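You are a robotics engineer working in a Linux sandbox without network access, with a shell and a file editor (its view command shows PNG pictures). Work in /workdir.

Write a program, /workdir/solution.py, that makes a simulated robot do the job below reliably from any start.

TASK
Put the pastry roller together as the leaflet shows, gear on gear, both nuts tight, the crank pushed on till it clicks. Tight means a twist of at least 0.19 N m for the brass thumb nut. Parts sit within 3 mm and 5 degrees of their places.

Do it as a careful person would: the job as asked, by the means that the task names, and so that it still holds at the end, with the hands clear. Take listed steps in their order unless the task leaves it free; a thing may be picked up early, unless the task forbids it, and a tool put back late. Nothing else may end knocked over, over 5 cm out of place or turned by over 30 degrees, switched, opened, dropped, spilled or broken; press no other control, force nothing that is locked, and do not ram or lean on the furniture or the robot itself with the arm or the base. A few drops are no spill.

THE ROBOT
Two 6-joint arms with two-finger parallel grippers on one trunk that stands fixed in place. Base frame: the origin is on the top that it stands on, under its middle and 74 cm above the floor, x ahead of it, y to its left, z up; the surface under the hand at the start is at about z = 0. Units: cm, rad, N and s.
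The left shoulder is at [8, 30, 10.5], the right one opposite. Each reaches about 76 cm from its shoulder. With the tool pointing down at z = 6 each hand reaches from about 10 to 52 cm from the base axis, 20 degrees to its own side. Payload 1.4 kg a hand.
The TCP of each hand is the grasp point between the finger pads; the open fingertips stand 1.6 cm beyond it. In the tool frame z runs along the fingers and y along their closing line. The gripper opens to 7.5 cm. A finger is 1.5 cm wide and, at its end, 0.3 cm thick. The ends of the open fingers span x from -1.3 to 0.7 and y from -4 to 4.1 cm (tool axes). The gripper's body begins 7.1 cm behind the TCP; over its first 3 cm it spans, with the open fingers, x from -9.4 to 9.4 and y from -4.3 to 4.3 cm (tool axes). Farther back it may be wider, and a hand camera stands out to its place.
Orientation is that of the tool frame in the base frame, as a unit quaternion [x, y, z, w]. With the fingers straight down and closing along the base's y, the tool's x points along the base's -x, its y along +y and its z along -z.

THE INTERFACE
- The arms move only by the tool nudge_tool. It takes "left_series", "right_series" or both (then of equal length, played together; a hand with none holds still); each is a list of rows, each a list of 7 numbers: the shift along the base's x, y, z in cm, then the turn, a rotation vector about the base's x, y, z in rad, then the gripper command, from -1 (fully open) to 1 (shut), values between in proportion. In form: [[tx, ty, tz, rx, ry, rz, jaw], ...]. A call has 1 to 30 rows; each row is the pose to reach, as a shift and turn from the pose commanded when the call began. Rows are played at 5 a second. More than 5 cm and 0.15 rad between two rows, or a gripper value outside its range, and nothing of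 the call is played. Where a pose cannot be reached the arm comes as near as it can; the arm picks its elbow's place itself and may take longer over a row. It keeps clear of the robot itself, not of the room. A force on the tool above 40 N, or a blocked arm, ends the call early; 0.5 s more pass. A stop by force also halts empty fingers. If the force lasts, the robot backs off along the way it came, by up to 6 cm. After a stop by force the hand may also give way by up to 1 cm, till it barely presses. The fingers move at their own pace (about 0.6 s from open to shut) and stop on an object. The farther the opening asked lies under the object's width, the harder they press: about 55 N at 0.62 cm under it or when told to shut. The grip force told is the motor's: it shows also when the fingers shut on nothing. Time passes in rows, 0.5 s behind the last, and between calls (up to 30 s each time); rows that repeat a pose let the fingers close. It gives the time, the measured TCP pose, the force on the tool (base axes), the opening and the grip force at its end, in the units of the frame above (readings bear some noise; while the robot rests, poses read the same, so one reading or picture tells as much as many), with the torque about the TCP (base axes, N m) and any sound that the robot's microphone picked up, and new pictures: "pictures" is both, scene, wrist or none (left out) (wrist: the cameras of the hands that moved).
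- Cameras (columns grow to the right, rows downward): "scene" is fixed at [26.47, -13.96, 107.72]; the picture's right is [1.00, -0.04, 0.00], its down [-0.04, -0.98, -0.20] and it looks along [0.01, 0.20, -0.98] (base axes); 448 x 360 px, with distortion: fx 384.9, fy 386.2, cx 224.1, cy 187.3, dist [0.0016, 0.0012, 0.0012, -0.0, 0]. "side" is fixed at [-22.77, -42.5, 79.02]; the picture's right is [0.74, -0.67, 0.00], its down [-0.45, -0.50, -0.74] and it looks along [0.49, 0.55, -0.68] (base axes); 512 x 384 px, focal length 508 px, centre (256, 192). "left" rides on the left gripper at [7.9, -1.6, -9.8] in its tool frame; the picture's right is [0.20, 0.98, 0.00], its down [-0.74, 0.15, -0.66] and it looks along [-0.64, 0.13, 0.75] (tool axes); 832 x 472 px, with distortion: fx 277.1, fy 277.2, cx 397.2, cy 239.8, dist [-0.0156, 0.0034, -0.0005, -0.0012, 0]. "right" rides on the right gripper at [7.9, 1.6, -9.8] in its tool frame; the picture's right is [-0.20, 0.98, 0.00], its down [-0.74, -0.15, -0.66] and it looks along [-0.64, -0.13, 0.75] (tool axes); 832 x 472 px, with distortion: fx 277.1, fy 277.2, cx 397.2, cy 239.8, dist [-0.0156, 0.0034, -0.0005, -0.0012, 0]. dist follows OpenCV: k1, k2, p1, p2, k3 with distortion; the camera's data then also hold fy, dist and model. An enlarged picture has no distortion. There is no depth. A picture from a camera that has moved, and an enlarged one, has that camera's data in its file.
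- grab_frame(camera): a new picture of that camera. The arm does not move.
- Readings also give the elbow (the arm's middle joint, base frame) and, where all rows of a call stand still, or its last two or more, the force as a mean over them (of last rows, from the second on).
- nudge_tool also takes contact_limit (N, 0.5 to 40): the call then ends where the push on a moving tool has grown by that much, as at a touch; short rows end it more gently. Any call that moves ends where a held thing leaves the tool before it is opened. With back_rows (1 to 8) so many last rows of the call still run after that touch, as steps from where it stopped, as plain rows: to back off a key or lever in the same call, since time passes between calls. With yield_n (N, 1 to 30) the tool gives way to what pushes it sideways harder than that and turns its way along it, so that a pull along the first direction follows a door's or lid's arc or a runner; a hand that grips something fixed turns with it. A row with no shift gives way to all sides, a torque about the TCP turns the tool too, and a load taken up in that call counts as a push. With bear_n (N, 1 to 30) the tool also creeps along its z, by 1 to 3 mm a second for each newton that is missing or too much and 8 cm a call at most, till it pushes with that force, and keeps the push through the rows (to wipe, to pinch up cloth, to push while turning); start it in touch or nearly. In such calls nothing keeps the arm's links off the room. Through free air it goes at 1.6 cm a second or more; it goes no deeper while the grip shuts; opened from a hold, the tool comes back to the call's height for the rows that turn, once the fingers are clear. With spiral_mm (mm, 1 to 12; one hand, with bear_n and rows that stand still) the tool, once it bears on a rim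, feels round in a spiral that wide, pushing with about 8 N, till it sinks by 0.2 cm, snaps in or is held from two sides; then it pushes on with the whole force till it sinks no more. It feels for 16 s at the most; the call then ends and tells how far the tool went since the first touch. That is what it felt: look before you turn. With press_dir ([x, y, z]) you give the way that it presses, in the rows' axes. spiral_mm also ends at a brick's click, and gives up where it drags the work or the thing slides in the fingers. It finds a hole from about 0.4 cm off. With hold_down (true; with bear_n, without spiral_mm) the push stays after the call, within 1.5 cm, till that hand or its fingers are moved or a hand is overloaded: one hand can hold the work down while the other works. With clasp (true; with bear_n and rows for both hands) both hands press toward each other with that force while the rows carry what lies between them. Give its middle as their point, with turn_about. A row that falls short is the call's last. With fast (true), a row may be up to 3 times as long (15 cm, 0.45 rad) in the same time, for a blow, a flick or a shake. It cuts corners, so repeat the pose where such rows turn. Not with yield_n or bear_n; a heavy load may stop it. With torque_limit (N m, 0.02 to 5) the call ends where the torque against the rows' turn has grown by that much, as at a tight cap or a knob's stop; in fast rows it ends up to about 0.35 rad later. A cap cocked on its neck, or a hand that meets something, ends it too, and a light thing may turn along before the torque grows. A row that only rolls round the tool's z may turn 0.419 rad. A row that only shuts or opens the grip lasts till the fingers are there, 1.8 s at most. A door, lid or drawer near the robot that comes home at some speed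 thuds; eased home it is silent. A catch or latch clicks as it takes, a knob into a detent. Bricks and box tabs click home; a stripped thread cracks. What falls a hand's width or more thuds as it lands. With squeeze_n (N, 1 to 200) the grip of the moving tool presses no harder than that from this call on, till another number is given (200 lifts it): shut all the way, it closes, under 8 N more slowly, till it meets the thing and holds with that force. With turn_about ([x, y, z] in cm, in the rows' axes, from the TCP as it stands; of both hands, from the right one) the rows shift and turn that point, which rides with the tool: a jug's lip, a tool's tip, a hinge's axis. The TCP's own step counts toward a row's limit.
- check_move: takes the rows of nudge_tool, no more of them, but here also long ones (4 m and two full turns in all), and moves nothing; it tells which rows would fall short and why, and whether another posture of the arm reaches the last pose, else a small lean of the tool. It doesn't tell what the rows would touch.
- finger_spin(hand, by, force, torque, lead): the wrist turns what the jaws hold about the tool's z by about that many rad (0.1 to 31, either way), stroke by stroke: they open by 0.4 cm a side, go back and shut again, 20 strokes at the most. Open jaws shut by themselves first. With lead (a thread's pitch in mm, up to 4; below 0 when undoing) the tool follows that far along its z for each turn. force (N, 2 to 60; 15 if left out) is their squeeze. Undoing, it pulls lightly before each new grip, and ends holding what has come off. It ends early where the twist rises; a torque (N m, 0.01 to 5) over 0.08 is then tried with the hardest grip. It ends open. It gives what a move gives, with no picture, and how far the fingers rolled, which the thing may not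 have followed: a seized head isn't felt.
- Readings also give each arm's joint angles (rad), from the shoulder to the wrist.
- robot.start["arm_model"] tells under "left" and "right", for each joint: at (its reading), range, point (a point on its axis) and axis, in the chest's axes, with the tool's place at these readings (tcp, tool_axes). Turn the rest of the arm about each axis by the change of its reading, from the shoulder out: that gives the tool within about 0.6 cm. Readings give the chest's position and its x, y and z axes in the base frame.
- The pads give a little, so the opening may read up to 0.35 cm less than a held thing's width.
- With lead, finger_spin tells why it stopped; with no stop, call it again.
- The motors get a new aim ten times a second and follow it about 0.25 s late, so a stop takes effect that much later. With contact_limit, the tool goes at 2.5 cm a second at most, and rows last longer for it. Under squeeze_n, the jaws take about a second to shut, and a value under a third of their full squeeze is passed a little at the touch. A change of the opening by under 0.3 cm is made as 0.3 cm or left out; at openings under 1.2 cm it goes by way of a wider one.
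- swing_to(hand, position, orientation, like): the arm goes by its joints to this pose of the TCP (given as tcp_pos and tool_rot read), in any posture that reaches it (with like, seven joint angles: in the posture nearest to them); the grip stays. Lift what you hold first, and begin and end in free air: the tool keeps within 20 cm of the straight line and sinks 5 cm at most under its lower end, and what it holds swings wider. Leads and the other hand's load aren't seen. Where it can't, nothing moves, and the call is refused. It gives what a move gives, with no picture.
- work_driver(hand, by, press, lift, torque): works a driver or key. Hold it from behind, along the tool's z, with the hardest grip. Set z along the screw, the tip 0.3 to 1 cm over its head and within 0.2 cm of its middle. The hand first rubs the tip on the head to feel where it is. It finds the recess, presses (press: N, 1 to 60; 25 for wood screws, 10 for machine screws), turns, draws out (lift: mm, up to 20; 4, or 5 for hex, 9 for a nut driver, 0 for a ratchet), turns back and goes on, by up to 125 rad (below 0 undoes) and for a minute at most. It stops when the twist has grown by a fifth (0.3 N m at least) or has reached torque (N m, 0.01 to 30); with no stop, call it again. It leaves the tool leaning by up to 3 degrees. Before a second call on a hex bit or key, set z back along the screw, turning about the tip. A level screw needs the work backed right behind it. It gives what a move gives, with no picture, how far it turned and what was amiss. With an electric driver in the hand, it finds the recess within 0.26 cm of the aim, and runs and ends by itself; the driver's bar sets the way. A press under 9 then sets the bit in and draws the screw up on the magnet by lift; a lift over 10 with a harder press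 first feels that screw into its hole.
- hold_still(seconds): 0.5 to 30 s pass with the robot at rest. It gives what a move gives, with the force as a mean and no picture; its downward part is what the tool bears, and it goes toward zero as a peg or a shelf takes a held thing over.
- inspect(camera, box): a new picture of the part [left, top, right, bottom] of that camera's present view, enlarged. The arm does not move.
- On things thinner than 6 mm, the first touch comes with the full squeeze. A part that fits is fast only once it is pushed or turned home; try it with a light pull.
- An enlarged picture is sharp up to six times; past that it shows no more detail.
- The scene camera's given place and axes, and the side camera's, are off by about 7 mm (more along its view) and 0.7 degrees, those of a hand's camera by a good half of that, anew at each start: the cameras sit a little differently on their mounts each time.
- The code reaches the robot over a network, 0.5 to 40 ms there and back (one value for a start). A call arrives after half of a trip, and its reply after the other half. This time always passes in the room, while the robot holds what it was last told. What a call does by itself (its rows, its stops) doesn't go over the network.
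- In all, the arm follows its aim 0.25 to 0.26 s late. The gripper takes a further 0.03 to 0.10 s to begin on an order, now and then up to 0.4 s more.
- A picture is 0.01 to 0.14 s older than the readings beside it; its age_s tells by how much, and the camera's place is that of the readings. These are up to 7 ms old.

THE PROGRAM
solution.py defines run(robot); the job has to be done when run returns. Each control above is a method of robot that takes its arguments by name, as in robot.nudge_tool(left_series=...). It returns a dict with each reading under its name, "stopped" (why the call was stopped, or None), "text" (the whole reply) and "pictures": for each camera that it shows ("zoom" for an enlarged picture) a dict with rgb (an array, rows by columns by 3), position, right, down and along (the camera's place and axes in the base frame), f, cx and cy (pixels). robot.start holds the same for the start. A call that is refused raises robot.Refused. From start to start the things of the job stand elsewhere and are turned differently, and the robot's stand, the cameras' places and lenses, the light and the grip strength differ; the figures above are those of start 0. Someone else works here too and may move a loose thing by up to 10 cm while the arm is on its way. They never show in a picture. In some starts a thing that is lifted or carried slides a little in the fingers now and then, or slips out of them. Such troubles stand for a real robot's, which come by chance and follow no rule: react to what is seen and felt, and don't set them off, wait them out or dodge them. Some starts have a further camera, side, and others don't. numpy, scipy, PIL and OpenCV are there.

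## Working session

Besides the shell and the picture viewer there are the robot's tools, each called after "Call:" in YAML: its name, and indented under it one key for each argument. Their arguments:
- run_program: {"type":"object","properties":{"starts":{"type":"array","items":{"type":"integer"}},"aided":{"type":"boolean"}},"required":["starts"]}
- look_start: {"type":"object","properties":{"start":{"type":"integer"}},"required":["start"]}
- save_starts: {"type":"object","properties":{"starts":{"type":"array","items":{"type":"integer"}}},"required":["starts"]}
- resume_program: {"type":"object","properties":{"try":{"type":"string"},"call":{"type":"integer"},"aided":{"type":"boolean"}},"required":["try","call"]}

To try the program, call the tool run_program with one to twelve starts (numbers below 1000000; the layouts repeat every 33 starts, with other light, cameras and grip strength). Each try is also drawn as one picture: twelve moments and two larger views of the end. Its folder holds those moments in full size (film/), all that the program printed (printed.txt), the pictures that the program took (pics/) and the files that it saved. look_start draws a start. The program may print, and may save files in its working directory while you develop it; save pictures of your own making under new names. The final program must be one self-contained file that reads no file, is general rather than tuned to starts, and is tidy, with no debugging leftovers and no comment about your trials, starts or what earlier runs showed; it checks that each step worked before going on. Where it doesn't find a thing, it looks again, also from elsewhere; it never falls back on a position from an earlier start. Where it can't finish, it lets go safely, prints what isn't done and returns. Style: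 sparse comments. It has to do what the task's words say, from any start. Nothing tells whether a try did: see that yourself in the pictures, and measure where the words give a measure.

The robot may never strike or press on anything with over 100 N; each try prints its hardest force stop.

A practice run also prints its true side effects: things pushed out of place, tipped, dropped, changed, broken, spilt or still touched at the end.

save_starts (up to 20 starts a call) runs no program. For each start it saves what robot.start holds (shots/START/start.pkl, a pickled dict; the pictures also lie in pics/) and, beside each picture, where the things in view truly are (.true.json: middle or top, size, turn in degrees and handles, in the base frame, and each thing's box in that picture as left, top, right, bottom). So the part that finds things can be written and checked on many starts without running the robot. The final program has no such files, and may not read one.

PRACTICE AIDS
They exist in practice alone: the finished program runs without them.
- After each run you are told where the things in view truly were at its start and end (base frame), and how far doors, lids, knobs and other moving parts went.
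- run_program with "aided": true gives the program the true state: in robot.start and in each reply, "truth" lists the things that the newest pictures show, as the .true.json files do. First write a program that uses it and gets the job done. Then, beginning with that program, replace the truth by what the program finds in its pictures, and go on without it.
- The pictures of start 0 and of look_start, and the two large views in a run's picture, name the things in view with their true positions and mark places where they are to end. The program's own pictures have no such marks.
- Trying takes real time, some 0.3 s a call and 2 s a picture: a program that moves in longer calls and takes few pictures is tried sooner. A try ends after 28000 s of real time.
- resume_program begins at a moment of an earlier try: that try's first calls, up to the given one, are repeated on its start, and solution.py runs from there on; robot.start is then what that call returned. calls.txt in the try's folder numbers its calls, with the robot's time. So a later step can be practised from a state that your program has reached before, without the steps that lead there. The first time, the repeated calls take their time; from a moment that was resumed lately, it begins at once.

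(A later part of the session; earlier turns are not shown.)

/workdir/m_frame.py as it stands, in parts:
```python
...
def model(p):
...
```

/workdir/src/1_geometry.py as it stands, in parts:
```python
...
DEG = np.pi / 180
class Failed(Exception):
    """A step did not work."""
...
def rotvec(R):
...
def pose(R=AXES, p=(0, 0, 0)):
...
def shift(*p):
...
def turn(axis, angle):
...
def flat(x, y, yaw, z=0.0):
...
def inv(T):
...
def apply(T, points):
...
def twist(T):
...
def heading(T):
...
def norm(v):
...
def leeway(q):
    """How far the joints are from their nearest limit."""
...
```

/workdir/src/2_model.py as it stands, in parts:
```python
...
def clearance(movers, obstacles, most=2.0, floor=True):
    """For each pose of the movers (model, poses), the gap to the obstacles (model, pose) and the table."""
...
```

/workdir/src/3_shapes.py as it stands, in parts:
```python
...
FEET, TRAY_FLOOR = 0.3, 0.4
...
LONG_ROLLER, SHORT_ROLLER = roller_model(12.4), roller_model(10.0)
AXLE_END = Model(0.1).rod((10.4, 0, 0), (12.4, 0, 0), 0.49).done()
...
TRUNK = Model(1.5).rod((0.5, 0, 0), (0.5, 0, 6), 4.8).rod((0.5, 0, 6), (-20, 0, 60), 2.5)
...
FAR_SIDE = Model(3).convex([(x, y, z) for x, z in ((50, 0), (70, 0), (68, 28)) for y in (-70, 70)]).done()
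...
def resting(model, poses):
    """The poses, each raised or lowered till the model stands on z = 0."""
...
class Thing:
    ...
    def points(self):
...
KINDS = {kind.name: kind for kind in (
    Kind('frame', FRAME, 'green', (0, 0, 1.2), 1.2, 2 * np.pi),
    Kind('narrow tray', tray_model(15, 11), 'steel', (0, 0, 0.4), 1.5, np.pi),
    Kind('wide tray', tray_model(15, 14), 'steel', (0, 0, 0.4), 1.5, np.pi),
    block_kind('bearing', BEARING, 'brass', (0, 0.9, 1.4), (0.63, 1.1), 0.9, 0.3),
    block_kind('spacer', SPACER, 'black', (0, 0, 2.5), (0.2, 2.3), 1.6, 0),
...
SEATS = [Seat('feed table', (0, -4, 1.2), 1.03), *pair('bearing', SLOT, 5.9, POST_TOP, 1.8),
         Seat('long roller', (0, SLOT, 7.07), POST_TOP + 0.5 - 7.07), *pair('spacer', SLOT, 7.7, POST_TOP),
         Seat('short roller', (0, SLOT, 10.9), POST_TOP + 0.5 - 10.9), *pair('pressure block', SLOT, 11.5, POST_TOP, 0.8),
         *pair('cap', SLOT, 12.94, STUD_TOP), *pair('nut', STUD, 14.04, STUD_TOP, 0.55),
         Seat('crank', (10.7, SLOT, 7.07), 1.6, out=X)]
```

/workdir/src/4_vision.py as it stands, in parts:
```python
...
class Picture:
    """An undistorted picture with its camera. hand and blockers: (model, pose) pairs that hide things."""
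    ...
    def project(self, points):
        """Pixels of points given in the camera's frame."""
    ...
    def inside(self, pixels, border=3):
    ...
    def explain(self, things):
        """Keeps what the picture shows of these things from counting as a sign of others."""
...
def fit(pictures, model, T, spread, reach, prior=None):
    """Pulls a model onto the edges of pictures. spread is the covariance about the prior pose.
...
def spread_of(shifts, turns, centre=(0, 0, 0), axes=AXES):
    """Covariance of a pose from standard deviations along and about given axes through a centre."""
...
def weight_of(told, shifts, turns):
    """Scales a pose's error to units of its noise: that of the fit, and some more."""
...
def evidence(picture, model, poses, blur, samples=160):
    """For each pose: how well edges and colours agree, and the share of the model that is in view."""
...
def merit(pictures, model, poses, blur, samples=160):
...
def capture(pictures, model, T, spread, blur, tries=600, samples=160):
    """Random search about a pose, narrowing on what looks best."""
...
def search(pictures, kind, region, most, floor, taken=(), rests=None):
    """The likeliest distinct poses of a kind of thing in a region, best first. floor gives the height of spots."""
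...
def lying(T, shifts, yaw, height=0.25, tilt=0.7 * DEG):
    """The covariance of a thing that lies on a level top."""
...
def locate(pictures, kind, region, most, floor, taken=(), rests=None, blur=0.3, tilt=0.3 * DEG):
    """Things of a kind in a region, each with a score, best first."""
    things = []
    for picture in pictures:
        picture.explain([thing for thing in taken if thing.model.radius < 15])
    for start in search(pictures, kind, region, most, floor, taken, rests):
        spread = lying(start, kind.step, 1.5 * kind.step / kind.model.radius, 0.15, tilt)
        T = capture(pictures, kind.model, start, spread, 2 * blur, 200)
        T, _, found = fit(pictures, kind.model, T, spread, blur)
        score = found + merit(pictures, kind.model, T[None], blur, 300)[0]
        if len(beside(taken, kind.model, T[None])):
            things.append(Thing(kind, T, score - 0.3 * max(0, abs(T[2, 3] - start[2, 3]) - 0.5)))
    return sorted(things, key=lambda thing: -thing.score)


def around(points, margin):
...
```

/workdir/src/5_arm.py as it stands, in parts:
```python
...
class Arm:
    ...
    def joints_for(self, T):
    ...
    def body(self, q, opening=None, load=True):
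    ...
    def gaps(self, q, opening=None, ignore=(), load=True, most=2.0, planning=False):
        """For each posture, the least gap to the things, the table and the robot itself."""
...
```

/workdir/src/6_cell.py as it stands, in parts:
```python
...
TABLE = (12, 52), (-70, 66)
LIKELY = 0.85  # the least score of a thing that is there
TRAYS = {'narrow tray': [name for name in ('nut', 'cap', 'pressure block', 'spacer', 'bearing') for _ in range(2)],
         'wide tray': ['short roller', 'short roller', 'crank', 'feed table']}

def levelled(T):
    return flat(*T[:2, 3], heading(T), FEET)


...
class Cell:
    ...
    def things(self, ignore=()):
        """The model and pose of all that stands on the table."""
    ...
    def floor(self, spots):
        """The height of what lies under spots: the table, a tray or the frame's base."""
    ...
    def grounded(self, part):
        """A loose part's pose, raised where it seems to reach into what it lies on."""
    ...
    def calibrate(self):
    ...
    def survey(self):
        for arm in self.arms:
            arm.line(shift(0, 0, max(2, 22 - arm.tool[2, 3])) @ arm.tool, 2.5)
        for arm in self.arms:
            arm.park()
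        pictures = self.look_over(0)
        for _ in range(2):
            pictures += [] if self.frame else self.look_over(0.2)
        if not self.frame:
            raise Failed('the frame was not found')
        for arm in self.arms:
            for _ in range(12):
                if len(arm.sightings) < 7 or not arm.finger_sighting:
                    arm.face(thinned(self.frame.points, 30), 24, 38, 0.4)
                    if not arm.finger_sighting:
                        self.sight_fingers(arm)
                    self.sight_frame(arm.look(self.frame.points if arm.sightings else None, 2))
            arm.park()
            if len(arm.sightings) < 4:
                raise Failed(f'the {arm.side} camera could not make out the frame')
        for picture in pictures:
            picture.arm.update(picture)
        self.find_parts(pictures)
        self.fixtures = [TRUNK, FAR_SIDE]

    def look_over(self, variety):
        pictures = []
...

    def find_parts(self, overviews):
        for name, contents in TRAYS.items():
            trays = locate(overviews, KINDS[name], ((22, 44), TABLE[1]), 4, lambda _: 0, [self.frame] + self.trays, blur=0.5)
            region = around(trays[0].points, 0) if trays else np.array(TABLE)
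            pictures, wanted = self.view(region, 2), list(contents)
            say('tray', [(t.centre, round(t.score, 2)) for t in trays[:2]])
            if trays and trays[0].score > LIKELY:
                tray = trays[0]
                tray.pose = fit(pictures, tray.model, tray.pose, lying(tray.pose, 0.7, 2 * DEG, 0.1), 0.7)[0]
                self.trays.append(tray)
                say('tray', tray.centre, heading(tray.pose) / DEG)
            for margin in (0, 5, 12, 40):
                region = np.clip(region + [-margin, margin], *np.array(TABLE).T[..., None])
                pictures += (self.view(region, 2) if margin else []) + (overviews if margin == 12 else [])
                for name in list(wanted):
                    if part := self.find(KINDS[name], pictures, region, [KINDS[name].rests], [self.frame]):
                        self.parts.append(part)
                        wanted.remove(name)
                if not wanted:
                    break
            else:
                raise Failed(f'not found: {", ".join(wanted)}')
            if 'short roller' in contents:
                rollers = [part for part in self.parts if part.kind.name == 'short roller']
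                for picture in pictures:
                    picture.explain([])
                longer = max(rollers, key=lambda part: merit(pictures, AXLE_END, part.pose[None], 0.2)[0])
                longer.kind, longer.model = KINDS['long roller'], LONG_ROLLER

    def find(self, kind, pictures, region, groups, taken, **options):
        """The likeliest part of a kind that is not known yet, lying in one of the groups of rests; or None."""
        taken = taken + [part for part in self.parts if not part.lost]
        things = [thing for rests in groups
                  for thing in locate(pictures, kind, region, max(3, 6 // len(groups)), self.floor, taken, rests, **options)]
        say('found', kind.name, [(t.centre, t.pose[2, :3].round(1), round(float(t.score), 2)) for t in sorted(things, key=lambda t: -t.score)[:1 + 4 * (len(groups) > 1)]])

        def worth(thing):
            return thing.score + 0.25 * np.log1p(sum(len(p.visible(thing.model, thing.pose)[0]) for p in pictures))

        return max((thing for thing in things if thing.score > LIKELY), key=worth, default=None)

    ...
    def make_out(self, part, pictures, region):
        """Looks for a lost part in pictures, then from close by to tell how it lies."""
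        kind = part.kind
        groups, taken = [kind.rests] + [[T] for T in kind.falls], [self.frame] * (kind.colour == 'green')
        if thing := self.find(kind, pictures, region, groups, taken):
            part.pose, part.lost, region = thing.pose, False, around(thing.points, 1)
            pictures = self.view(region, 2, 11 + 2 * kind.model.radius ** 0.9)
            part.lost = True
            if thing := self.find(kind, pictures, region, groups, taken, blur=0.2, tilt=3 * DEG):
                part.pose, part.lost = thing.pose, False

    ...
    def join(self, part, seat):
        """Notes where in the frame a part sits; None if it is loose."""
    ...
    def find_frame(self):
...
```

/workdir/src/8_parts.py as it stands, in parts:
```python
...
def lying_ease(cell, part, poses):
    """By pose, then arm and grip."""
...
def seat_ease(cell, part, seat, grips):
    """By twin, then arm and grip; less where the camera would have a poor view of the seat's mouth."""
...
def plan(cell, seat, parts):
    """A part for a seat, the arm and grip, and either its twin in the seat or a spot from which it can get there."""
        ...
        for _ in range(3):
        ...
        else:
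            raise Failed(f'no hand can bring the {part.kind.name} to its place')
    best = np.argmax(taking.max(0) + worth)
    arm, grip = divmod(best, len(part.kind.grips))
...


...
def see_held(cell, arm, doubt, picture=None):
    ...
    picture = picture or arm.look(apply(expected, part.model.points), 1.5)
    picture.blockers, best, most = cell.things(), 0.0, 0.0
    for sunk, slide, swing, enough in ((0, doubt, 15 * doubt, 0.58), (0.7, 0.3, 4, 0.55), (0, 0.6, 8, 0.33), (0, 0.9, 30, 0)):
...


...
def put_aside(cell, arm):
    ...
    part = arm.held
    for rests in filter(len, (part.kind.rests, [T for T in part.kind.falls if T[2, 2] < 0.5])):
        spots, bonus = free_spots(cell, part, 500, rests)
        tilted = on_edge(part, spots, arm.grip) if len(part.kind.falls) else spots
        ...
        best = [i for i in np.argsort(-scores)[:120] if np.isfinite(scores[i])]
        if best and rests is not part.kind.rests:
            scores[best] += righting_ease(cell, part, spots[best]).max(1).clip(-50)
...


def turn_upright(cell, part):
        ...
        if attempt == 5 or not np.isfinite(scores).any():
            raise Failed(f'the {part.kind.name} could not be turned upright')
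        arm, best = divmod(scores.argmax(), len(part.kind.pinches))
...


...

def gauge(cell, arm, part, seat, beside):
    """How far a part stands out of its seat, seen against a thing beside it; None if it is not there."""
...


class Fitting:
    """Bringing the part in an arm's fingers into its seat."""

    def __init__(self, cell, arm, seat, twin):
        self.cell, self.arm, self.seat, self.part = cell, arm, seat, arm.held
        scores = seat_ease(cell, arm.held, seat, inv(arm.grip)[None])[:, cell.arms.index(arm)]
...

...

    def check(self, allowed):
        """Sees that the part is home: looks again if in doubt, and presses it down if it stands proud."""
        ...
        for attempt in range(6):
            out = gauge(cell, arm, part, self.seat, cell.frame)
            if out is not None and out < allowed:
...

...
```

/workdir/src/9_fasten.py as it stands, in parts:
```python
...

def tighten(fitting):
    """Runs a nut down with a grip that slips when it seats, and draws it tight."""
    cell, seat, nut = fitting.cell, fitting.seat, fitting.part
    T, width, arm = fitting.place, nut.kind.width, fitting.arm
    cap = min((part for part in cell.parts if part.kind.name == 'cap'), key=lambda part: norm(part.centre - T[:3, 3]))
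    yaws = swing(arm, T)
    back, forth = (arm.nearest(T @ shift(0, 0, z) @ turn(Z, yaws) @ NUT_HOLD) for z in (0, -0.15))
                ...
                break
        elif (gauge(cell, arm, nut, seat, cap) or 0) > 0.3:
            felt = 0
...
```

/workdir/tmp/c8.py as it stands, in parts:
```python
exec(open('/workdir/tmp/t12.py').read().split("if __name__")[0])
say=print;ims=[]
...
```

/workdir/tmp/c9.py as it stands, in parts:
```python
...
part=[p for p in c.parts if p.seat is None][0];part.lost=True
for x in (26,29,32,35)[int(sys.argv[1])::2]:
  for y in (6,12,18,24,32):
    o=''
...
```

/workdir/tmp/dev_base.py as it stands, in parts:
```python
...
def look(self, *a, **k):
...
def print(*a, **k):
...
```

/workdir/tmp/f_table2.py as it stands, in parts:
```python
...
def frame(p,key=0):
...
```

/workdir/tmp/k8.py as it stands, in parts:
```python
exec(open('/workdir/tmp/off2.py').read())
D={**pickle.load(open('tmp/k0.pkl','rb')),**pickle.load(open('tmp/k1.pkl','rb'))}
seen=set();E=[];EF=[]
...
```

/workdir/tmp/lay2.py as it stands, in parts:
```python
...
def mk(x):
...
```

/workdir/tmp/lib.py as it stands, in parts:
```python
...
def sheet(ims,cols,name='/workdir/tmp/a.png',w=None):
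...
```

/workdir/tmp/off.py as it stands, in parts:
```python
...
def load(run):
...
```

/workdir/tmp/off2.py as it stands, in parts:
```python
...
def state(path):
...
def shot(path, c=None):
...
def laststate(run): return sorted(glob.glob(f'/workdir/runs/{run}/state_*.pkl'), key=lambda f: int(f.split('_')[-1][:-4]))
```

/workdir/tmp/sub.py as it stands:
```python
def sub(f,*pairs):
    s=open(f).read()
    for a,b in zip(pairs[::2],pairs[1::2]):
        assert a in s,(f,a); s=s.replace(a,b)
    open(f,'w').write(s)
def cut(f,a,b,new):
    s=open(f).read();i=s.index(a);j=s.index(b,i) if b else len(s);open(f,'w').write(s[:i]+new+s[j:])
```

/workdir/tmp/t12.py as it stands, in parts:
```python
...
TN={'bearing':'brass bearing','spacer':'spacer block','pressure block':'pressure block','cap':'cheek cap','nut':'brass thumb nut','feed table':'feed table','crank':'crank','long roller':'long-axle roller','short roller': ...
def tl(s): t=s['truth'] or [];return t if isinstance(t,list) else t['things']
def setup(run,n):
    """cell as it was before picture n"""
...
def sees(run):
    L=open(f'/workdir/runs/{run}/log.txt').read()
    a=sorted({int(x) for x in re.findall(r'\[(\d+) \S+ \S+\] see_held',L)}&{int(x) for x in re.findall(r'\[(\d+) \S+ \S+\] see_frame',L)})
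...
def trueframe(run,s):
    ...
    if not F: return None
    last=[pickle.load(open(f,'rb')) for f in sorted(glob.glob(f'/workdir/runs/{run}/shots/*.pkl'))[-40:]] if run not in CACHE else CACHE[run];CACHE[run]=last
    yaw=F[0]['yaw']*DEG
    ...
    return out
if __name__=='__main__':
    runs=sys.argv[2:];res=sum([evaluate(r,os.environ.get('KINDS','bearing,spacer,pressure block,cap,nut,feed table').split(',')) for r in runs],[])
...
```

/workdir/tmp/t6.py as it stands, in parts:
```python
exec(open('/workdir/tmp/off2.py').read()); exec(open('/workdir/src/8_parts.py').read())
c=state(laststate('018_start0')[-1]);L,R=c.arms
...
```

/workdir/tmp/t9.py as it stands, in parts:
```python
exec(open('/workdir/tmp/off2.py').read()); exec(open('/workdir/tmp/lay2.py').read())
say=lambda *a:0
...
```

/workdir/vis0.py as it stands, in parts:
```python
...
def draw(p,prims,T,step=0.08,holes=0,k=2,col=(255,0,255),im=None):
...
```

```bash
cd /workdir && export OMP_NUM_THREADS=1; sed -i 's/for y in (6,12,18,24,32)/for y in (-6,-12,-18,-24,-32)/' tmp/c9.py; python tmp/c9.py 0 > tmp/o0 & python tmp/c9.py 1 > tmp/o1; wait; echo "       -180              -90               0                 90"; sort tmp/o0 tmp/o1; cat > tmp/c10.py <<'EOF'
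exec(open('/workdir/tmp/off2.py').read())
for f in ('030_start12/state_571','030_start1/state_565','030_start37/state_551','030_start47/state_612'):
    c=state(f'runs/{f}.pkl');part=[p for p in c.parts if p.seat is None][0]
    s=seat_ease(c,part,SEATS[13],part.kind.grips);t=lying_ease(c,part,c.grounded(part)[None])
    print(f,c.frame.pose[:2,3],heading(c.frame.pose)/DEG,s.reshape(24,2,-1).max((0,2)),t.reshape(2,-1).max(1),part.centre,part.points[:,2].min())
    try: p,a,g,tw,sp=plan(c,SEATS[13],[part]);print(a.side,g[:3,2],rotvec(tw[:3,:3])/DEG,sp is not None,(SEATS[13].pose@tw@g@a.mount)[:3,3])
    except Failed as e: print(e)
EOF
python tmp/c10.py
```

```text
       -180              -90               0                 90
26 -12 .  .  .  .  .  .  .  .  .  .  .  .  .  .  .  .  .  .  .  .  87 .  .  .  
26 -18 .  .  .  .  .  .  .  X8 X8 X8 .  .  .  .  .  .  .  .  .  .  .  .  .  .  
26 -24 .  .  .  .  .  X8 X8 X8 X8 X7 .  .  .  .  .  .  .  .  .  .  .  .  .  .  
26 -32 .  .  .  .  X8 X8 X8 X8 .  .  .  .  .  .  .  .  .  .  .  .  .  .  .  .  
26 -6 .  .  .  .  .  .  .  .  .  .  .  .  .  .  .  .  .  .  .  .  87 87 .  .  
29 -12 .  .  .  .  .  .  .  .  .  .  .  .  .  .  .  .  .  .  .  87 88 88 88 .  
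29 -18 .  .  .  .  .  .  .  .  .  .  .  .  .  .  .  .  .  .  .  .  88 .  .  .  
29 -24 .  .  .  .  .  .  X8 X8 X8 .  .  .  .  .  .  .  .  .  .  .  .  .  .  .  
29 -32 .  .  .  .  X8 X8 X8 X8 .  .  .  .  .  .  .  .  .  .  .  .  .  .  .  .  
29 -6 .  .  .  .  .  .  .  .  .  .  .  .  .  .  .  .  .  .  .  .  .  88 .  .  
32 -12 .  .  .  .  .  .  .  .  .  .  .  .  .  .  .  .  .  .  .  .  88 88 .  .  
32 -18 .  .  .  .  .  .  .  .  .  .  .  .  .  .  .  .  .  .  87 88 88 88 .  .  
32 -24 .  .  .  .  .  .  .  .  .  .  .  .  .  .  .  .  .  .  88 88 .  .  .  .  
32 -32 .  .  .  .  .  .  .  .  .  .  .  .  .  .  .  .  .  .  88 .  .  .  .  .  
32 -6 .  .  .  .  .  .  .  .  .  .  .  .  .  .  .  .  .  .  .  .  .  .  .  .  
35 -12 .  .  .  .  .  .  .  .  .  .  .  .  .  .  .  .  .  .  .  .  88 .  .  .  
35 -18 .  .  .  .  .  .  .  .  .  .  .  .  .  .  .  .  .  .  .  88 88 .  .  .  
35 -24 .  .  .  .  .  .  .  .  .  .  .  .  .  .  .  .  .  87 88 88 88 .  .  .  
35 -32 .  .  .  .  .  .  .  .  .  .  .  .  .  .  .  .  87 88 88 88 .  .  .  .  
35 -6 .  .  .  .  .  .  .  .  .  .  .  .  .  .  .  .  .  .  .  .  .  .  .  .  
030_start12/state_571 [ 32.483 -16.814] 134.1252893080307 [1.738 1.735] [-inf -inf] [ 40.945 -55.002   1.474] 0.35646826370755913
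no hand can bring the crank to its place
030_start1/state_565 [21.645  4.196] 8.495008065104107 [1.583 0.166] [ -inf 1.617] [ 40.986 -28.881   1.606] 0.5027035539803284
right [ 0.  0. -1.] [45.  0.  0.] True [ 7.19  -2.065 19.189]
030_start37/state_551 [27.495  8.611] 30.21084221682144 [ 1.61  -1.044] [-inf  1.8] [ 39.133 -27.808   1.534] 0.4166678559646708
right [ 0.  0. -1.] [0. 0. 0.] True [ 7.728  7.879 17.631]
030_start47/state_612 [18.518  5.825] 24.279981367993 [1.708 0.007] [-inf  1.8] [ 39.007 -28.578   1.757] 0.65324880262759
right [-0.  0. -1.] [0. 0. 0.] True [23.283  4.637 17.78 ]
```

```bash
cd /workdir && export OMP_NUM_THREADS=1; cat > tmp/c10.py <<'EOF'
exec(open('/workdir/tmp/off2.py').read())
c=state('runs/030_start12/state_571.pkl');part=[p for p in c.parts if p.seat is None][0];a=c.arms[1]
print(part.pose,[ (t.pose[:3,3],heading(t.pose)/DEG) for t in c.trays])
q=a.joints_for(c.grounded(part)@part.kind.grips);print(leeway(q));
k=np.flatnonzero(leeway(q)>0)
for m,T in c.things([part]):
    g=clearance(a.body(q[k],3.7),[(m,T)],floor=False)
    if g.min()<2: print(T[:3,3],m.radius,g)
print(a.gaps(q[k],3.7,[part],False,.7,True))
EOF
python tmp/c10.py; grep "found crank\|found short\|found feed\|tray" runs/030_start12/log.txt | head; grep ALL runs/030_start12/log.txt | head -1 | grep -o "crank[^;]*"
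```

```text
[[  0.026   1.      0.007  38.651]
 [ -1.      0.026   0.004 -51.539]
 [  0.004  -0.007   1.      1.477]
 [  0.      0.      0.      1.   ]] [(array([33.021,  6.69 , -0.404]), np.float64(4.656309307106509)), (array([ 32.503, -46.969,   0.081]), np.float64(-178.98261575911081))]
[ 0.746  0.576  0.395  0.188 -0.12  -1.98  -2.074 -0.437 -0.227 -0.151 -0.086 -0.033  0.009  0.037 -0.817 -1.475 -1.475 -1.475 -1.474 -1.474 -1.473 -1.474 -1.474 -1.475 -1.475 -1.029 -1.155 -1.206]
[ 32.503 -46.969   0.081] 20.527055317312325 [ 0.007  0.003  0.019  0.052 -0.06  -0.135]
[ 0.007  0.003  0.019  0.052 -0.06  -0.135]
[63 218s 264] tray [(array([32.99,  6.57,  0.31]), np.float64(1.28)), (array([32.98,  6.56,  0.4 ]), np.float64(1.28))]
[63 218s 264] tray [33.01  6.69  0.2 ] 4.656309307106509
[70 255s 341] tray [(array([ 32.54, -47.06,   0.35]), np.float64(1.23)), (array([ 32.53, -47.06,   0.36]), np.float64(1.22))]
[70 255s 341] tray [ 32.49 -46.96   0.68] -178.98261575911081
[70 255s 344] found short roller [(array([ 31.01, -46.47,   2.01]), array([-0.,  0.,  1.]), 1.18)]
[70 255s 347] found short roller [(array([ 23.97, -46.6 ,   2.04]), array([-0.,  0.,  1.]), 1.15)]
[70 255s 351] found crank [(array([ 40.94, -55.  ,   1.47]), array([ 0., -0.,  1.]), 1.24)]
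[70 255s 353] found feed table [(array([ 40.3 , -44.18,   4.03]), array([ 0., -0.,  1.]), 1.11)]
crank [40.4, -55.5, 1.5] y0 t90
```

```bash
cd /workdir && export OMP_NUM_THREADS=1; cat > tmp/ed.py <<'EOF'
exec(open('/workdir/tmp/sub.py').read())
sub('src/6_cell.py',"('nut', 'cap', 'pressure block', 'spacer', 'bearing')","('cap', 'pressure block', 'spacer', 'bearing', 'nut')",
"""def levelled(T):
    return flat(*T[:2, 3], heading(T), FEET)""","""def levelled(T, z=FEET):
    return flat(*T[:2, 3], heading(T), z)""","len(arm.sightings) < 7 or","len(arm.sightings) < 6 or")
cut('src/6_cell.py',"    def find_parts(","    def find(self",'''    def find_parts(self, overviews):
        for name, contents in TRAYS.items():
            trays = locate(overviews, KINDS[name], ((22, 44), TABLE[1]), 4, lambda _: 0, [self.frame] + self.trays, blur=0.5)
            region = around(trays[0].points, 0) if trays else np.array(TABLE)
            pictures, wanted = self.view(region, 2), list(contents)
            say('tray', [(t.centre, round(t.score, 2)) for t in trays[:2]])
            if trays and trays[0].score > LIKELY:
                tray = trays[0]
                tray.pose = levelled(fit(pictures, tray.model, tray.pose, lying(tray.pose, 0.7, 2 * DEG, 0.1), 0.7)[0], 0)
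                self.trays.append(tray)
            for margin in (0, 5, 12, 40):
                region = np.clip(region + [-margin, margin], *np.array(TABLE).T[..., None])
                pictures += (self.view(region, 2) if margin else []) + (overviews if margin == 12 else [])
                for name in list(wanted):
                    if part := self.find(KINDS[name], pictures, region + [-2, 2], [KINDS[name].rests], [self.frame]):
                        self.parts.append(part)
                        wanted.remove(name)
                if not wanted:
                    break
            else:
                raise Failed(f'not found: {", ".join(wanted)}')
        self.tell_rollers_apart(pictures)

    def tell_rollers_apart(self, pictures):
        rollers, signs = [part for part in self.parts if part.kind.name == 'short roller'], np.zeros(2)
        for _ in range(4):
            for picture in pictures:
                picture.blockers = self.things(rollers + self.trays)
                signs += [fit([picture], AXLE_END, part.pose, spread_of(0.2, 0.3 * DEG), 0.4)[2] for part in rollers]
            say('rollers', signs)
            if np.ptp(signs) > 0.5:
                break
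            pictures = self.view(around(np.vstack([apply(part.pose, AXLE_END.points) for part in rollers]), 2), 2, 20)
        longer = rollers[signs.argmax()]
        longer.kind, longer.model = KINDS['long roller'], LONG_ROLLER

''')
EOF
python tmp/ed.py; cat > tmp/c11.py <<'EOF'
exec(open('/workdir/tmp/t12.py').read().split("if __name__")[0]);exec(open('/workdir/tmp/lay2.py').read())
D={**pickle.load(open('tmp/k0.pkl','rb')),**pickle.load(open('tmp/k1.pkl','rb'))}
LINES=[]
def say(*a):
    if a[0]=='rollers': LINES.append(a[1].round(2))
for run in [r for r in sorted(D) if r[:3] in sys.argv[2:]][int(sys.argv[1])::2]:
    d=D[run];st=laststate(run)[0];c=state(st);n=int(st.split('_')[-1][:-4]);s=int(run.split('start')[1])
    if None in [f and 1 for f in d['fing'].values()]: 
        for a in c.arms: d['fing'][a.side]=d['fing'][a.side] or (inv(a.mount),weight_of(np.eye(6)*1e4,.04,.3*DEG))
    for a in c.arms:
        f=d['fing'][a.side];a.finger_sighting=(f[0]@shift(-.12,0,0),f[1])
        a.sightings=[(o[2],o[3],weight_of(o[4],.04,.12*DEG)) for o in d['obs'] if o[0]==a.side and o[1]=='frame'][:7]
    c.calibrate();c.calibrate();c.parts,c.trays=[],[]
    files=[f for f in sorted(glob.glob(f'runs/{run}/shots/*.pkl')) if int(f[-8:-4])<=n]
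    first=int(re.search(r'\[(\d+) \S+ \S+\] tray',open(f'runs/{run}/log.txt').read())[1])
    k=[int(f[-8:-4]) for f in files].index(first)-1
    P=[shot(f,c) for f in files];over=[p for p in P if p.size[0]==832 and p.f[0]<300][:6];rest=P[k:];T=things(s%33)+sum([tl(p.s) for p in P],[]);del P
    def view(region,count,near=30):
        g=[p for p in rest if p.inside(p.project(apply(inv(p.camera),np.r_[region.mean(1),0][None])),60)[0]][:count]
        for p in g: rest.remove(p)
        LINES.append('V');return g
    c.view=view;LINES.clear()
    try: c.find_parts(over)
    except Failed as e: print(e)
    e=[min(norm(np.array(x['centre'])-p.centre) for x in T if x['name']==TN[p.kind.name]) for p in c.parts]
    print(run,*LINES,' '.join('%s%.2f%s'%(p.kind.name[:2],p.score,'(%.1f)'%x if x>.45 else '') for p,x in zip(c.parts,e)),flush=True)
EOF
python tmp/c11.py 0 030 > tmp/o0 2>&1 & python tmp/c11.py 1 030 > tmp/o1 2>&1; wait; cat tmp/o0 tmp/o1
```

```text
030_start1 V V [0.68 0.53] V [0.68 0.53] V [0.68 0.53] V [0.68 0.53] V ca1.59 ca1.50 pr1.47 pr1.38 sp1.45 sp1.40 be1.23 be1.14 nu1.70 nu1.61 lo1.20 sh1.16 cr1.16 fe1.17(0.6)
030_start33 V V [0.67 0.42] V [0.67 0.42] V [0.67 0.42] V [0.67 0.42] V ca1.60 ca1.57 pr1.69 pr1.62 sp1.52 sp1.52 be1.35 be1.35 nu1.63 nu1.61 lo1.15 sh1.14 cr1.00(0.5) fe1.31
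030_start42 V V [0.28 0.41] V [0.28 0.41] V [0.28 0.41] V [0.28 0.41] V ca1.73 ca1.62 pr1.52 pr1.45 sp1.41 sp1.37 be1.32 be1.31 nu1.71 nu1.65 sh1.07 lo1.03(0.5) cr1.16 fe1.17
030_start54 V V [0.77 0.42] V [0.77 0.42] V [0.77 0.42] V [0.77 0.42] V ca1.58 ca1.56 pr1.41 pr1.40 sp1.35 sp1.33 be1.11 be1.03 nu1.64 nu1.61 lo1.30 sh1.29 cr1.23 fe1.24
030_start58 V V [0.92 0.27] ca1.54 ca1.47 pr1.54 pr1.50 sp1.43 sp1.31 be1.13 be1.03 nu1.65 nu1.60 lo1.16 sh1.26 cr1.03 fe1.32(0.5)
030_start63 V V [0.27 0.69] V [0.27 0.69] V [0.27 0.69] V [0.27 0.69] V ca1.43(0.9) ca1.41(0.8) pr1.26 pr1.24 sp1.37 sp1.22 be1.11(0.5) be1.10(0.5) nu1.79(0.6) nu1.73(0.7) sh1.43 lo1.30 cr1.14 fe1.13(0.5)
030_start12 V V [0.7  0.24] V [0.7  0.24] V [0.7  0.24] V [0.7  0.24] V ca1.53 ca1.53 pr1.49 pr1.40 sp1.62 sp1.52 be1.37 be1.31 nu1.52 nu1.47 lo1.23 sh1.19 cr1.28 fe1.15
030_start37 V V [0.12 0.79] ca1.50 ca1.44 pr1.64 pr1.51 sp1.34 sp1.33 be1.17 be1.04 nu1.72 nu1.71 sh1.35 lo1.19 cr1.10 fe1.33
030_start47 V V [0.23 0.13] V [0.23 0.13] V [0.23 0.13] V [0.23 0.13] V ca1.61 ca1.55 pr1.57 pr1.49 sp1.46 sp1.38 be1.20 be1.09 nu1.80 nu1.78 lo1.07 sh1.03 cr0.93 fe0.86(21.2)
030_start57 V V V [0.57 0.36] V [0.57 0.36] V [0.57 0.36] V [0.57 0.36] V ca0.99 ca1.01 pr0.98 sp1.04 sp0.99 be0.89 be0.88(1.1) nu1.09(0.8) nu0.99 pr0.88(0.8) lo1.25 sh1.23 cr1.03 fe1.37
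030_start6 V V [0.15 0.65] ca1.61 ca1.58 pr1.43 pr1.34 sp1.41 sp1.35 be1.18 be1.13 nu1.53 nu1.49 sh1.22 lo1.21 cr1.13 fe1.29
```

```bash
cd /workdir && export OMP_NUM_THREADS=1; for s in 1 42 47 57; do grep "found short" runs/030_start$s/log.txt | head -1 | cut -c1-12; done; python tmp/vv.py 780x2n $(for s in 1 42 47 57; do n=$(grep "found short" runs/030_start$s/log.txt | head -1 | sed 's/^\[\([0-9]*\).*/\1/'); echo 30:$s:$n; done)
```

```text
[64 226s 277
[64 223s 308
[65 235s 348
[75 268s 386
```

View /workdir/tmp/a.png

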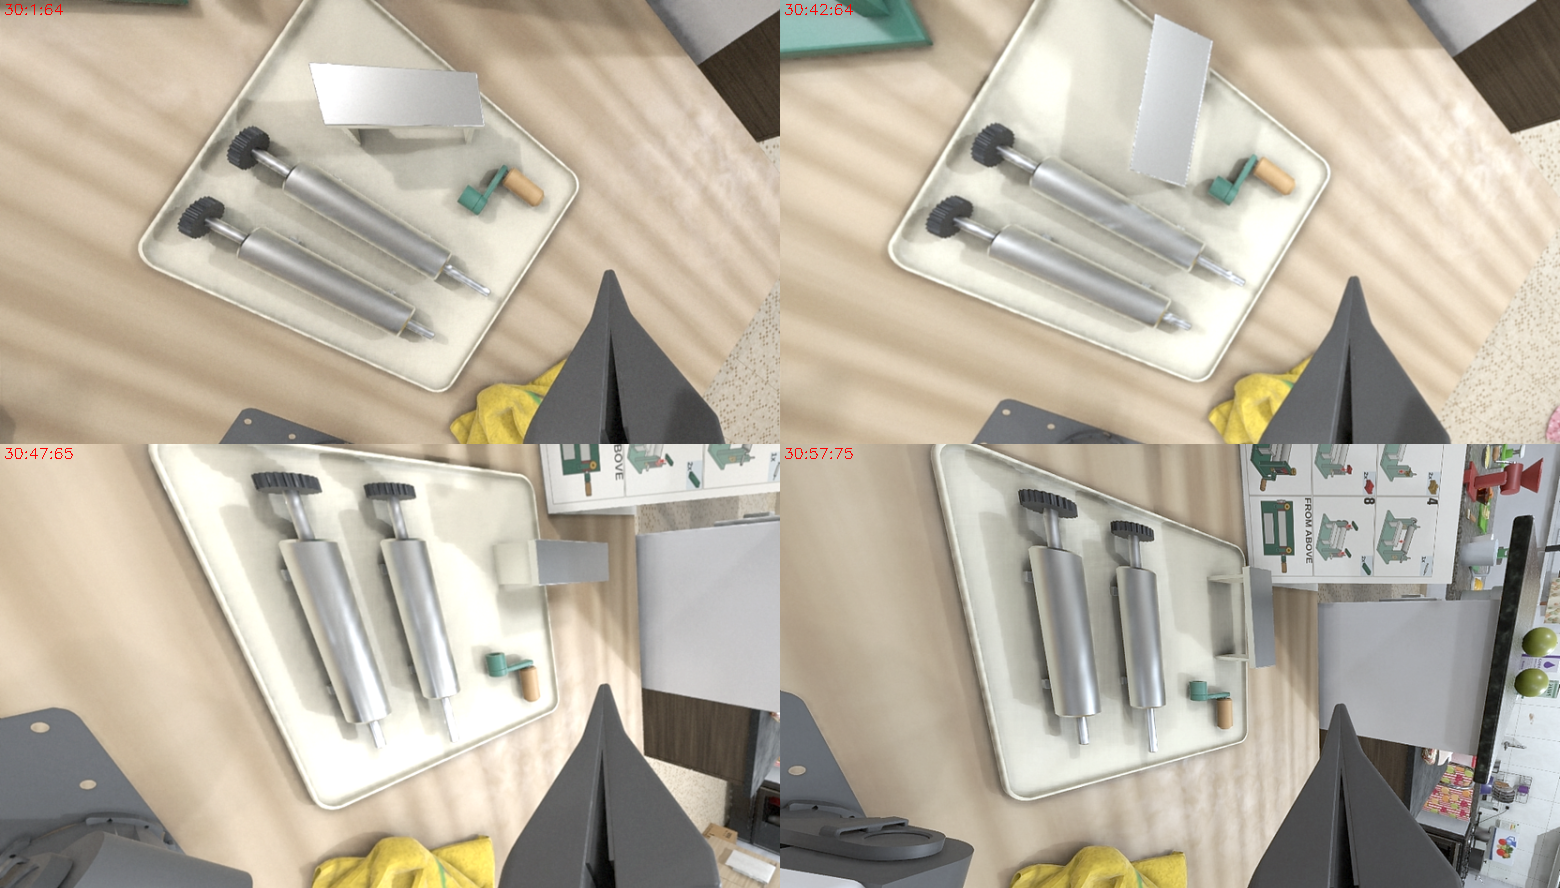

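```bash
cd /workdir && export OMP_NUM_THREADS=1; cat > tmp/ed.py <<'EOF'
exec(open('/workdir/tmp/sub.py').read())
cut('src/6_cell.py',"        self.tell_rollers_apart(pictures)","        longer = rollers[",'''
    def tell_rollers_apart(self):
        rollers, signs = [part for part in self.parts if part.kind.name == 'short roller'], np.zeros(2)
        ends = around(np.vstack([apply(part.pose, AXLE_END.points) for part in rollers]), 3)
        for _ in range(3):
            for picture, (i, part) in itertools.product(self.view(ends, 2, 20), enumerate(rollers)):
                T = fit([picture], part.model, part.pose, lying(part.pose, 0.3, DEG), 0.4)[0]
                signs[i] += fit([picture], AXLE_END, T, spread_of(0.04, 0.1 * DEG), 0.08)[2]
            say('rollers', signs)
            if np.ptp(signs) > 0.5:
                break
''')
sub('src/6_cell.py',"        self.fixtures = [TRUNK, FAR_SIDE]\n","        self.fixtures = [TRUNK, FAR_SIDE]\n        self.tell_rollers_apart()\n")
sub('tmp/c11.py',"        LINES.append('V');return g","        LINES.append('V');c.last=g or c.last;return g","    except Failed as e: print(e)\n","""    except Failed as e: print(e)
    for p in c.last: p.cache={};p.arm=None;p.hand=[];p.explained=[]
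    pickle.dump(([p.__dict__ for p in c.last],[(p.kind.name,p.pose) for p in c.parts+c.trays],[x for x in T if x['name']=='feed table'][0]),open(f'tmp/wide_{run}.pkl','wb'))
    it=iter([c.last,[],[]]);c.view=lambda *a:next(it);c.tell_rollers_apart()
""","print(run,*LINES,","print(run,LINES[-1],")
EOF
python tmp/ed.py; python tmp/c11.py 0 030 029 > tmp/o0 2>&1 & python tmp/c11.py 1 030 029 > tmp/o1 2>&1; wait; cat tmp/o0 tmp/o1 | sed 's/ca1.*nu1....//'
```

```text
Traceback (most recent call last):
  File "/workdir/tmp/c11.py", line 16, in <module>
    k=[int(f[-8:-4]) for f in files].index(first)-1
      ~~~~~~~~~~~~~~~~~~~~~~~~~~~~~~~~~~~~^^^^^^^
ValueError: 54 is not in list
Traceback (most recent call last):
  File "/workdir/tmp/c11.py", line 16, in <module>
    k=[int(f[-8:-4]) for f in files].index(first)-1
      ~~~~~~~~~~~~~~~~~~~~~~~~~~~~~~~~~~~~^^^^^^^
ValueError: 57 is not in list
```

```bash
cd /workdir && export OMP_NUM_THREADS=1; sed -i 's/k=\[int(f\[-8:-4\]) for f in files\].index(first)-1/k=sum(int(f[-8:-4])<=first for f in files)-2/' tmp/c11.py; python tmp/c11.py 0 030 029 > tmp/o0 2>&1 & python tmp/c11.py 1 030 029 > tmp/o1 2>&1; wait; cat tmp/o0 tmp/o1 | sed 's/ca1.*nu1....//'
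```

```text
029_start1 [0.57 0.21] lo1.30(0.7) sh1.09 cr1.22(0.6) fe1.19
029_start22 [0.79 0.15] lo1.15 sh1.14 cr1.25 fe1.43
029_start5 [0.64 0.17] lo1.36 sh1.22 cr1.20 fe1.28
030_start1 [0.62 0.02] lo1.20 sh1.16 cr1.16 fe1.17(0.6)
030_start33 [0.59 0.1 ] lo1.15 sh1.14 cr1.00(0.5) fe1.31
030_start42 [0.09 0.41] sh1.07 lo1.03(0.5) cr1.16 fe1.17
030_start54 [0.85 0.27] lo1.30 sh1.29 cr1.23 fe1.24
030_start58 [0.89 0.13] lo1.16 sh1.26 cr1.03 fe1.32(0.5)
030_start63 [0.08 0.67] 0.7) sh1.43 lo1.30 cr1.14 fe1.13(0.5)
029_start12 [0.71 0.2 ] lo1.22 sh1.20 cr1.29 fe1.15
029_start3 [0.78 0.09] lo1.27 sh1.21 cr1.12 fe1.17
029_start6 [0.11 0.87] 1.0) be1.26 be1.18 sh1.21 lo1.19 cr1.12(0.5) fe1.37
030_start12 [0.69 0.2 ] lo1.23 sh1.19 cr1.28 fe1.15
030_start37 [0.07 0.78] sh1.35 lo1.19 cr1.10 fe1.33
030_start47 [0.52 0.07] lo1.07 sh1.03 cr0.93 fe0.86(21.2)
030_start57 [0.55 0.22] ca0.99 0.8) nu0.99 pr0.88(0.8) lo1.25 sh1.23 cr1.03 fe1.37
030_start6 [0.07 0.88] sh1.22 lo1.21 cr1.13 fe1.29
```

```bash
cd /workdir && export OMP_NUM_THREADS=1; cat > tmp/c12.py <<'EOF'
exec(open('/workdir/tmp/t12.py').read().split("if __name")[0]);exec(open('/workdir/tmp/lay2.py').read())
D,th,x=pickle.load(open('tmp/wide_030_start47.pkl','rb'));P=[]
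for d in D: p=Picture.__new__(Picture);p.__dict__=d;P.append(p)
t=mk(x);k=t.kind;print(x['centre'],x['yaw'],x.get('tilt'))
for b in(.72,.48,.3): print(b,merit(P,k.model,t.pose[None],b),[evidence(p,k.model,t.pose[None],b).ravel() for p in P])
taken=[Thing(KINDS[n],T) for n,T in th if n in('short roller','crank')]
for p in P: p.explain(taken)
reg=around(Thing(KINDS['wide tray'],th[-1][1]).points,2)
for T in search(P,k,reg,6,lambda s:.4,taken): print(T[:2,3],heading(T)/DEG,merit(P,k.model,T[None],.48))
T,_,f=fit(P,k.model,t.pose,lying(t.pose,.8,.15,.15,2*DEG),.3);print(f,merit(P,k.model,T[None],.3,300),twist(inv(t.pose)@T))
sheet([draw(p,[(k.model,T)],780/p.size[0]) for p in P],2)
EOF
python tmp/c12.py
```

```text
[46.9, -15.6, 4.0] -4.0 2
0.72 [0.668] [array([0.298, 0.714, 0.692]), array([0.343, 0.911, 1.   ])]
0.48 [0.686] [array([0.358, 0.705, 0.692]), array([0.343, 0.911, 1.   ])]
0.3 [0.696] [array([0.384, 0.676, 0.692]), array([0.334, 0.955, 1.   ])]
[ 18.981 -23.03 ] 93.91304347826086 [0.791]
[ 33.381 -31.83 ] 0.0 [0.74]
[ 18.981 -21.43 ] 86.08695652173913 [0.739]
[ 35.781 -31.83 ] 0.0 [0.733]
[ 18.981 -24.63 ] 86.08695652173913 [0.685]
[ 19.781 -18.23 ] 78.26086956521738 [0.676]
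0.3109062537413264 [0.778] [-0.297 -0.329  0.335 -0.015 -0.013 -0.014]
```

View /workdir/tmp/a.png

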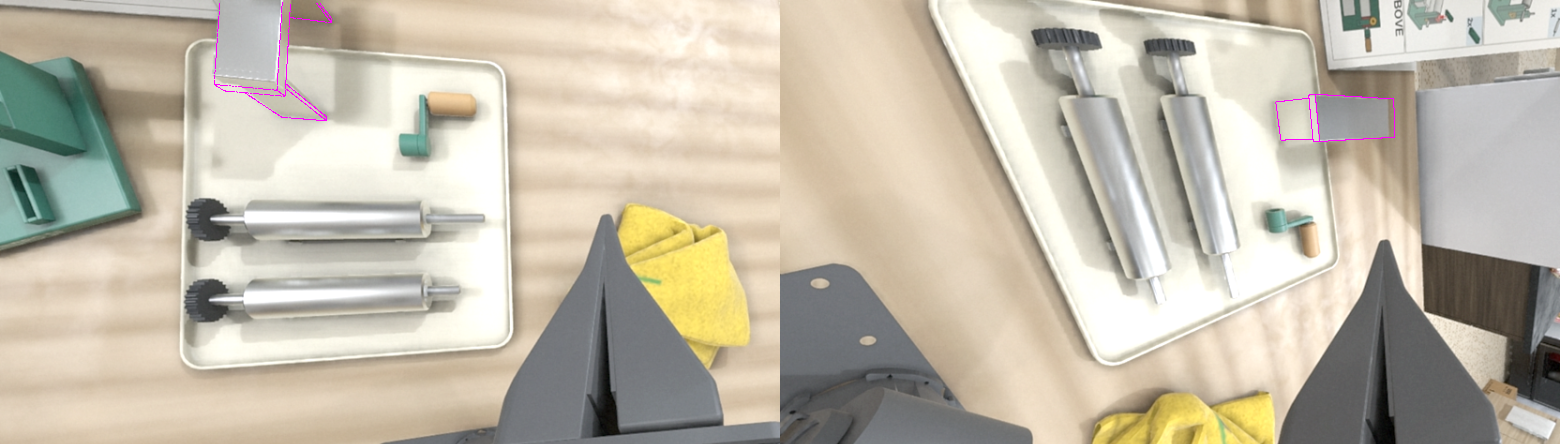

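```bash
cd /workdir && export OMP_NUM_THREADS=1; cat > tmp/ed.py <<'EOF'
exec(open('/workdir/tmp/sub.py').read())
sub('src/4_vision.py',"""        spread = lying(start, kind.step, 1.5 * kind.step / kind.model.radius, 0.15, tilt)
""","""        uneven = np.ptp(floor(apply(start, kind.model.points))) / kind.model.radius / 2
        spread = lying(start, kind.step, 1.5 * kind.step / kind.model.radius, 0.15, tilt + min(uneven, 2 * DEG))
""")
sub('src/6_cell.py',"for margin in (0, 5, 12, 40):","for margin, least in ((0, 1), (5, 0.95), (12, LIKELY), (40, LIKELY)):",
"""                    if part := self.find(KINDS[name], pictures, region + [-2, 2], [KINDS[name].rests], [self.frame]):
""","""                    part = self.find(KINDS[name], pictures, region + [-2, 2], [KINDS[name].rests], [self.frame])
                    if part and part.score > least:
""","""        things = [thing for rests in groups
                  for thing in locate(pictures, kind, region, max(3, 6 // len(groups)), self.floor, taken, rests, **options)]
""","""        most = max(3, int(3 + 2 * kind.model.radius) // len(groups))
        things = [thing for rests in groups
                  for thing in locate(pictures, kind, region, most, self.floor, taken, rests, **options)]
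""")
cut('src/8_parts.py',"def gauge(","class Fitting","")
sub('src/8_parts.py',"""    def check(self, allowed):""",'''    def gauge(self):
        """How far the part is seen to stand out of its seat; None if it is not there."""
        cell, seat, part, frame = self.cell, self.seat, self.part, self.cell.frame.pose
        picture = self.arm.look(apply(self.place, part.model.points), 4)
        picture.blockers = cell.things([cell.frame, *cell.mounted]) + [(part.model, part.pose)]
        spread = spread_of(0.25, (0.3 * DEG, 0.3 * DEG, DEG), seat.pose[:3, 3])
        seen = fit([picture], self.landmark, frame, spread, 0.35)[0]
        picture.blockers = [(model, seen @ inv(frame) @ T) for model, T in cell.things([part])]
        poses = seen @ seat.pose @ part.kind.twins
        home = poses[merit([picture], part.model, poses, 0.4).argmax()]
        spread = spread_of(0.06 + 0.4 * seat.out, (2 + 3 * seat.out) * DEG)
        starts = home, capture([picture], part.model, home, spread, 0.25, 200)
        T, _, found = max((fit([picture], part.model, T, spread, 0.15, home) for T in starts), key=lambda f: f[2])
        say('gauge', part.kind.name, round(found, 2), twist(inv(home) @ T) * [1, 1, 1, 57, 57, 57], (inv(self.place) @ seen @ seat.pose)[:3, 3])
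        out = (inv(home) @ T)[:3, 3] @ seat.out
        return out if found > 0.35 and out > -0.4 else None

    def check(self, allowed):''',"out = gauge(cell, arm, part, self.seat, cell.frame)","out = self.gauge()",
"self.cell, self.arm, self.seat, self.part = cell, arm, seat, arm.held","self.cell, self.arm, self.seat, self.part, self.landmark = cell, arm, seat, arm.held, cell.assembly",
"picture.blockers, best, most = cell.things(), 0.0, 0.0","picture.blockers, best, most = cell.things(), 0.0, 12",
"""    for rests in filter(len, (part.kind.rests, [T for T in part.kind.falls if T[2, 2] < 0.5])):
""","""    sides = [T for T in part.kind.falls if T[2, 2] < 0.5]
    as_held = [resting(part.model, turn(Y, np.pi) @ pose(arm.grip[:3, :3]))]
    for rests in filter(len, (part.kind.rests, sides, as_held)):
""","if best and rests is not part.kind.rests:","if best and rests is sides:",
"""        else:
            raise Failed(f'no hand can bring""","""        else:
            part.lost = True
            raise Failed(f'no hand can bring""",
"""            raise Failed(f'the {part.kind.name} could not be turned upright')""","""            part.lost = True
            raise Failed(f'the {part.kind.name} could not be turned upright')""")
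sub('src/9_fasten.py',"""    cell, seat, nut = fitting.cell, fitting.seat, fitting.part
    T, width, arm = fitting.place, nut.kind.width, fitting.arm
    cap = min((part for part in cell.parts if part.kind.name == 'cap'), key=lambda part: norm(part.centre - T[:3, 3]))
""","""    T, width, arm = fitting.place, fitting.part.kind.width, fitting.arm
""","(gauge(cell, arm, nut, seat, cap) or 0)","(fitting.gauge() or 0)","""                tighten(fitting)
""","""                tighten(fitting)
                cell.find_frame()
""")
EOF
python tmp/ed.py; sed -i 's/if r\[:3\] in sys.argv\[2:\]/if r[:3] in sys.argv[2:] or r in sys.argv[2:]/' tmp/c11.py; python tmp/c11.py 0 030_start47 & cat > tmp/c13.py <<'EOF'
exec(open('/workdir/tmp/t12.py').read().split("if __name__")[0])
def say(*a):
    if a[0]=='gauge': print('%s %.2f %.2f(%s)'%(a[1][:3],a[2],a[3][0 if a[1]=='crank' else 2],old),end='; ')
for run in sys.argv[1:]:
    L=open(f'runs/{run}/log.txt').read();print('\n',run)
    for k,blk in [(int(b.split()[0]),b) for b in L.split('SEAT ')[1:]]:
        for n,v in re.findall(r'\[(\d+) \S+ \S+\] gauge .*? \[(.*?)\]',blk):
            old=v.split()[0 if k==13 else 2];c,arm,p=setup(run,int(n));seat=SEATS[k]
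            part=min((q for q in c.parts if q.kind is seat.kind),key=lambda q:norm(q.pose[:3,3]-(c.frame.pose@seat.pose)[:3,3]));s=part.seat
            c.join(part,None);f=Fitting.__new__(Fitting);f.cell,f.arm,f.seat,f.part,f.landmark=c,arm,seat,part,c.assembly;arm.look=lambda *a:p;c.join(part,s);f.gauge()
EOF
python tmp/c13.py 030_start1 030_start6 030_start12 030_start37 030_start47; wait
```

```text
 030_start1
fee 0.63 -0.01(-0.01); bea 0.76 0.12(0.13); bea 0.63 -0.00(0.01); lon 0.59 -0.19(-0.21); spa 0.55 0.06(0.08); spa 0.56 -0.03(0.07); sho 0.68 -0.01(-0.01); pre 0.75 0.04(0.08); pre 0.72 -0.02(0.09); cap 0.73 -0.10(-0.02); cap 0.80 -0.14(0.22); nut 0.67 0.45(0.39); nut 0.62 -0.07(0.01); nut 0.69 0.54(0.48); nut 0.64 0.01(0.01); cra 0.52 0.02(-0.03); cra 0.29 0.02(-0.04); cra 0.52 -0.05(-0.19); 
 030_start6
fee 0.60 -0.18(-0.12); bea 0.63 0.03(0.04); bea 0.70 -0.02(-0.03); lon 0.64 -0.02(-0.11); spa 0.54 0.04(0.02); spa 0.62 0.10(-0.02); sho 0.75 -0.03(-0.08); pre 0.71 0.10(0.11); pre 0.74 0.12(-0.04); cap 0.67 -0.03(0.02); cap 0.68 0.01(0.); nut 0.60 0.39(0.53); nut 0.63 -0.01(-0.); nut 0.63 0.53(0.45); nut 0.67 0.03(0.02); cra 0.49 -0.22(-0.04); 
 030_start12
fee 0.56 -0.11(-0.11); bea 0.62 0.05(0.04); bea 0.77 0.05(0.02); lon 0.68 0.04(-0.02); spa 0.64 0.03(0.); spa 0.58 0.11(0.04); sho 0.64 -0.01(-0.04); pre 0.68 0.02(0.03); pre 0.67 0.08(0.03); cap 0.64 0.10(-0.11); cap 0.67 0.04(0.04); nut 0.64 0.57(1.02); nut 0.66 0.02(-0.16); nut 0.67 0.52(0.46); nut 0.62 -0.01(0.05); 
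 030_start37
fee 0.66 -0.07(-0.07); bea 0.66 0.09(0.09); bea 0.60 0.05(0.05); lon 0.72 0.08(0.08); spa 0.58 0.04(-0.12); spa 0.60 0.02(0.01); sho 0.65 -0.04(0.03); pre 0.65 -0.01(-0.06); pre 0.69 0.02(-0.04); cap 0.74 -0.05(-0.03); cap 0.55 -0.08(-0.12); nut 0.64 0.50(0.58); nut 0.65 -0.03(0.01); nut 0.60 0.52(0.43); nut 0.60 0.07(0.08); 
 030_start47
fee 0.62 0.00(0.); bea 0.61 0.11(0.06); bea 0.62 0.02(0.); lon 0.74 0.04(0.07); spa 0.63 -0.04(-0.02); spa 0.67 0.01(-0.02); sho 0.75 -0.07(-0.12); pre 0.70 -0.01(-0.07); pre 0.73 0.21(-0.03); cap 0.64 -0.11(-0.15); cap 0.67 0.03(-0.14); nut 0.64 0.55(0.92); nut 0.57 0.06(0.); nut 0.66 0.51(0.56); nut 0.63 0.06(0.08); 030_start47 [0.52 0.06] ca1.61 ca1.55 pr1.57 pr1.49 sp1.46 sp1.38 be1.20 be1.09 nu1.80 nu1.78 lo1.07 sh1.18 fe1.05(21.5) cr0.96(0.5)
```

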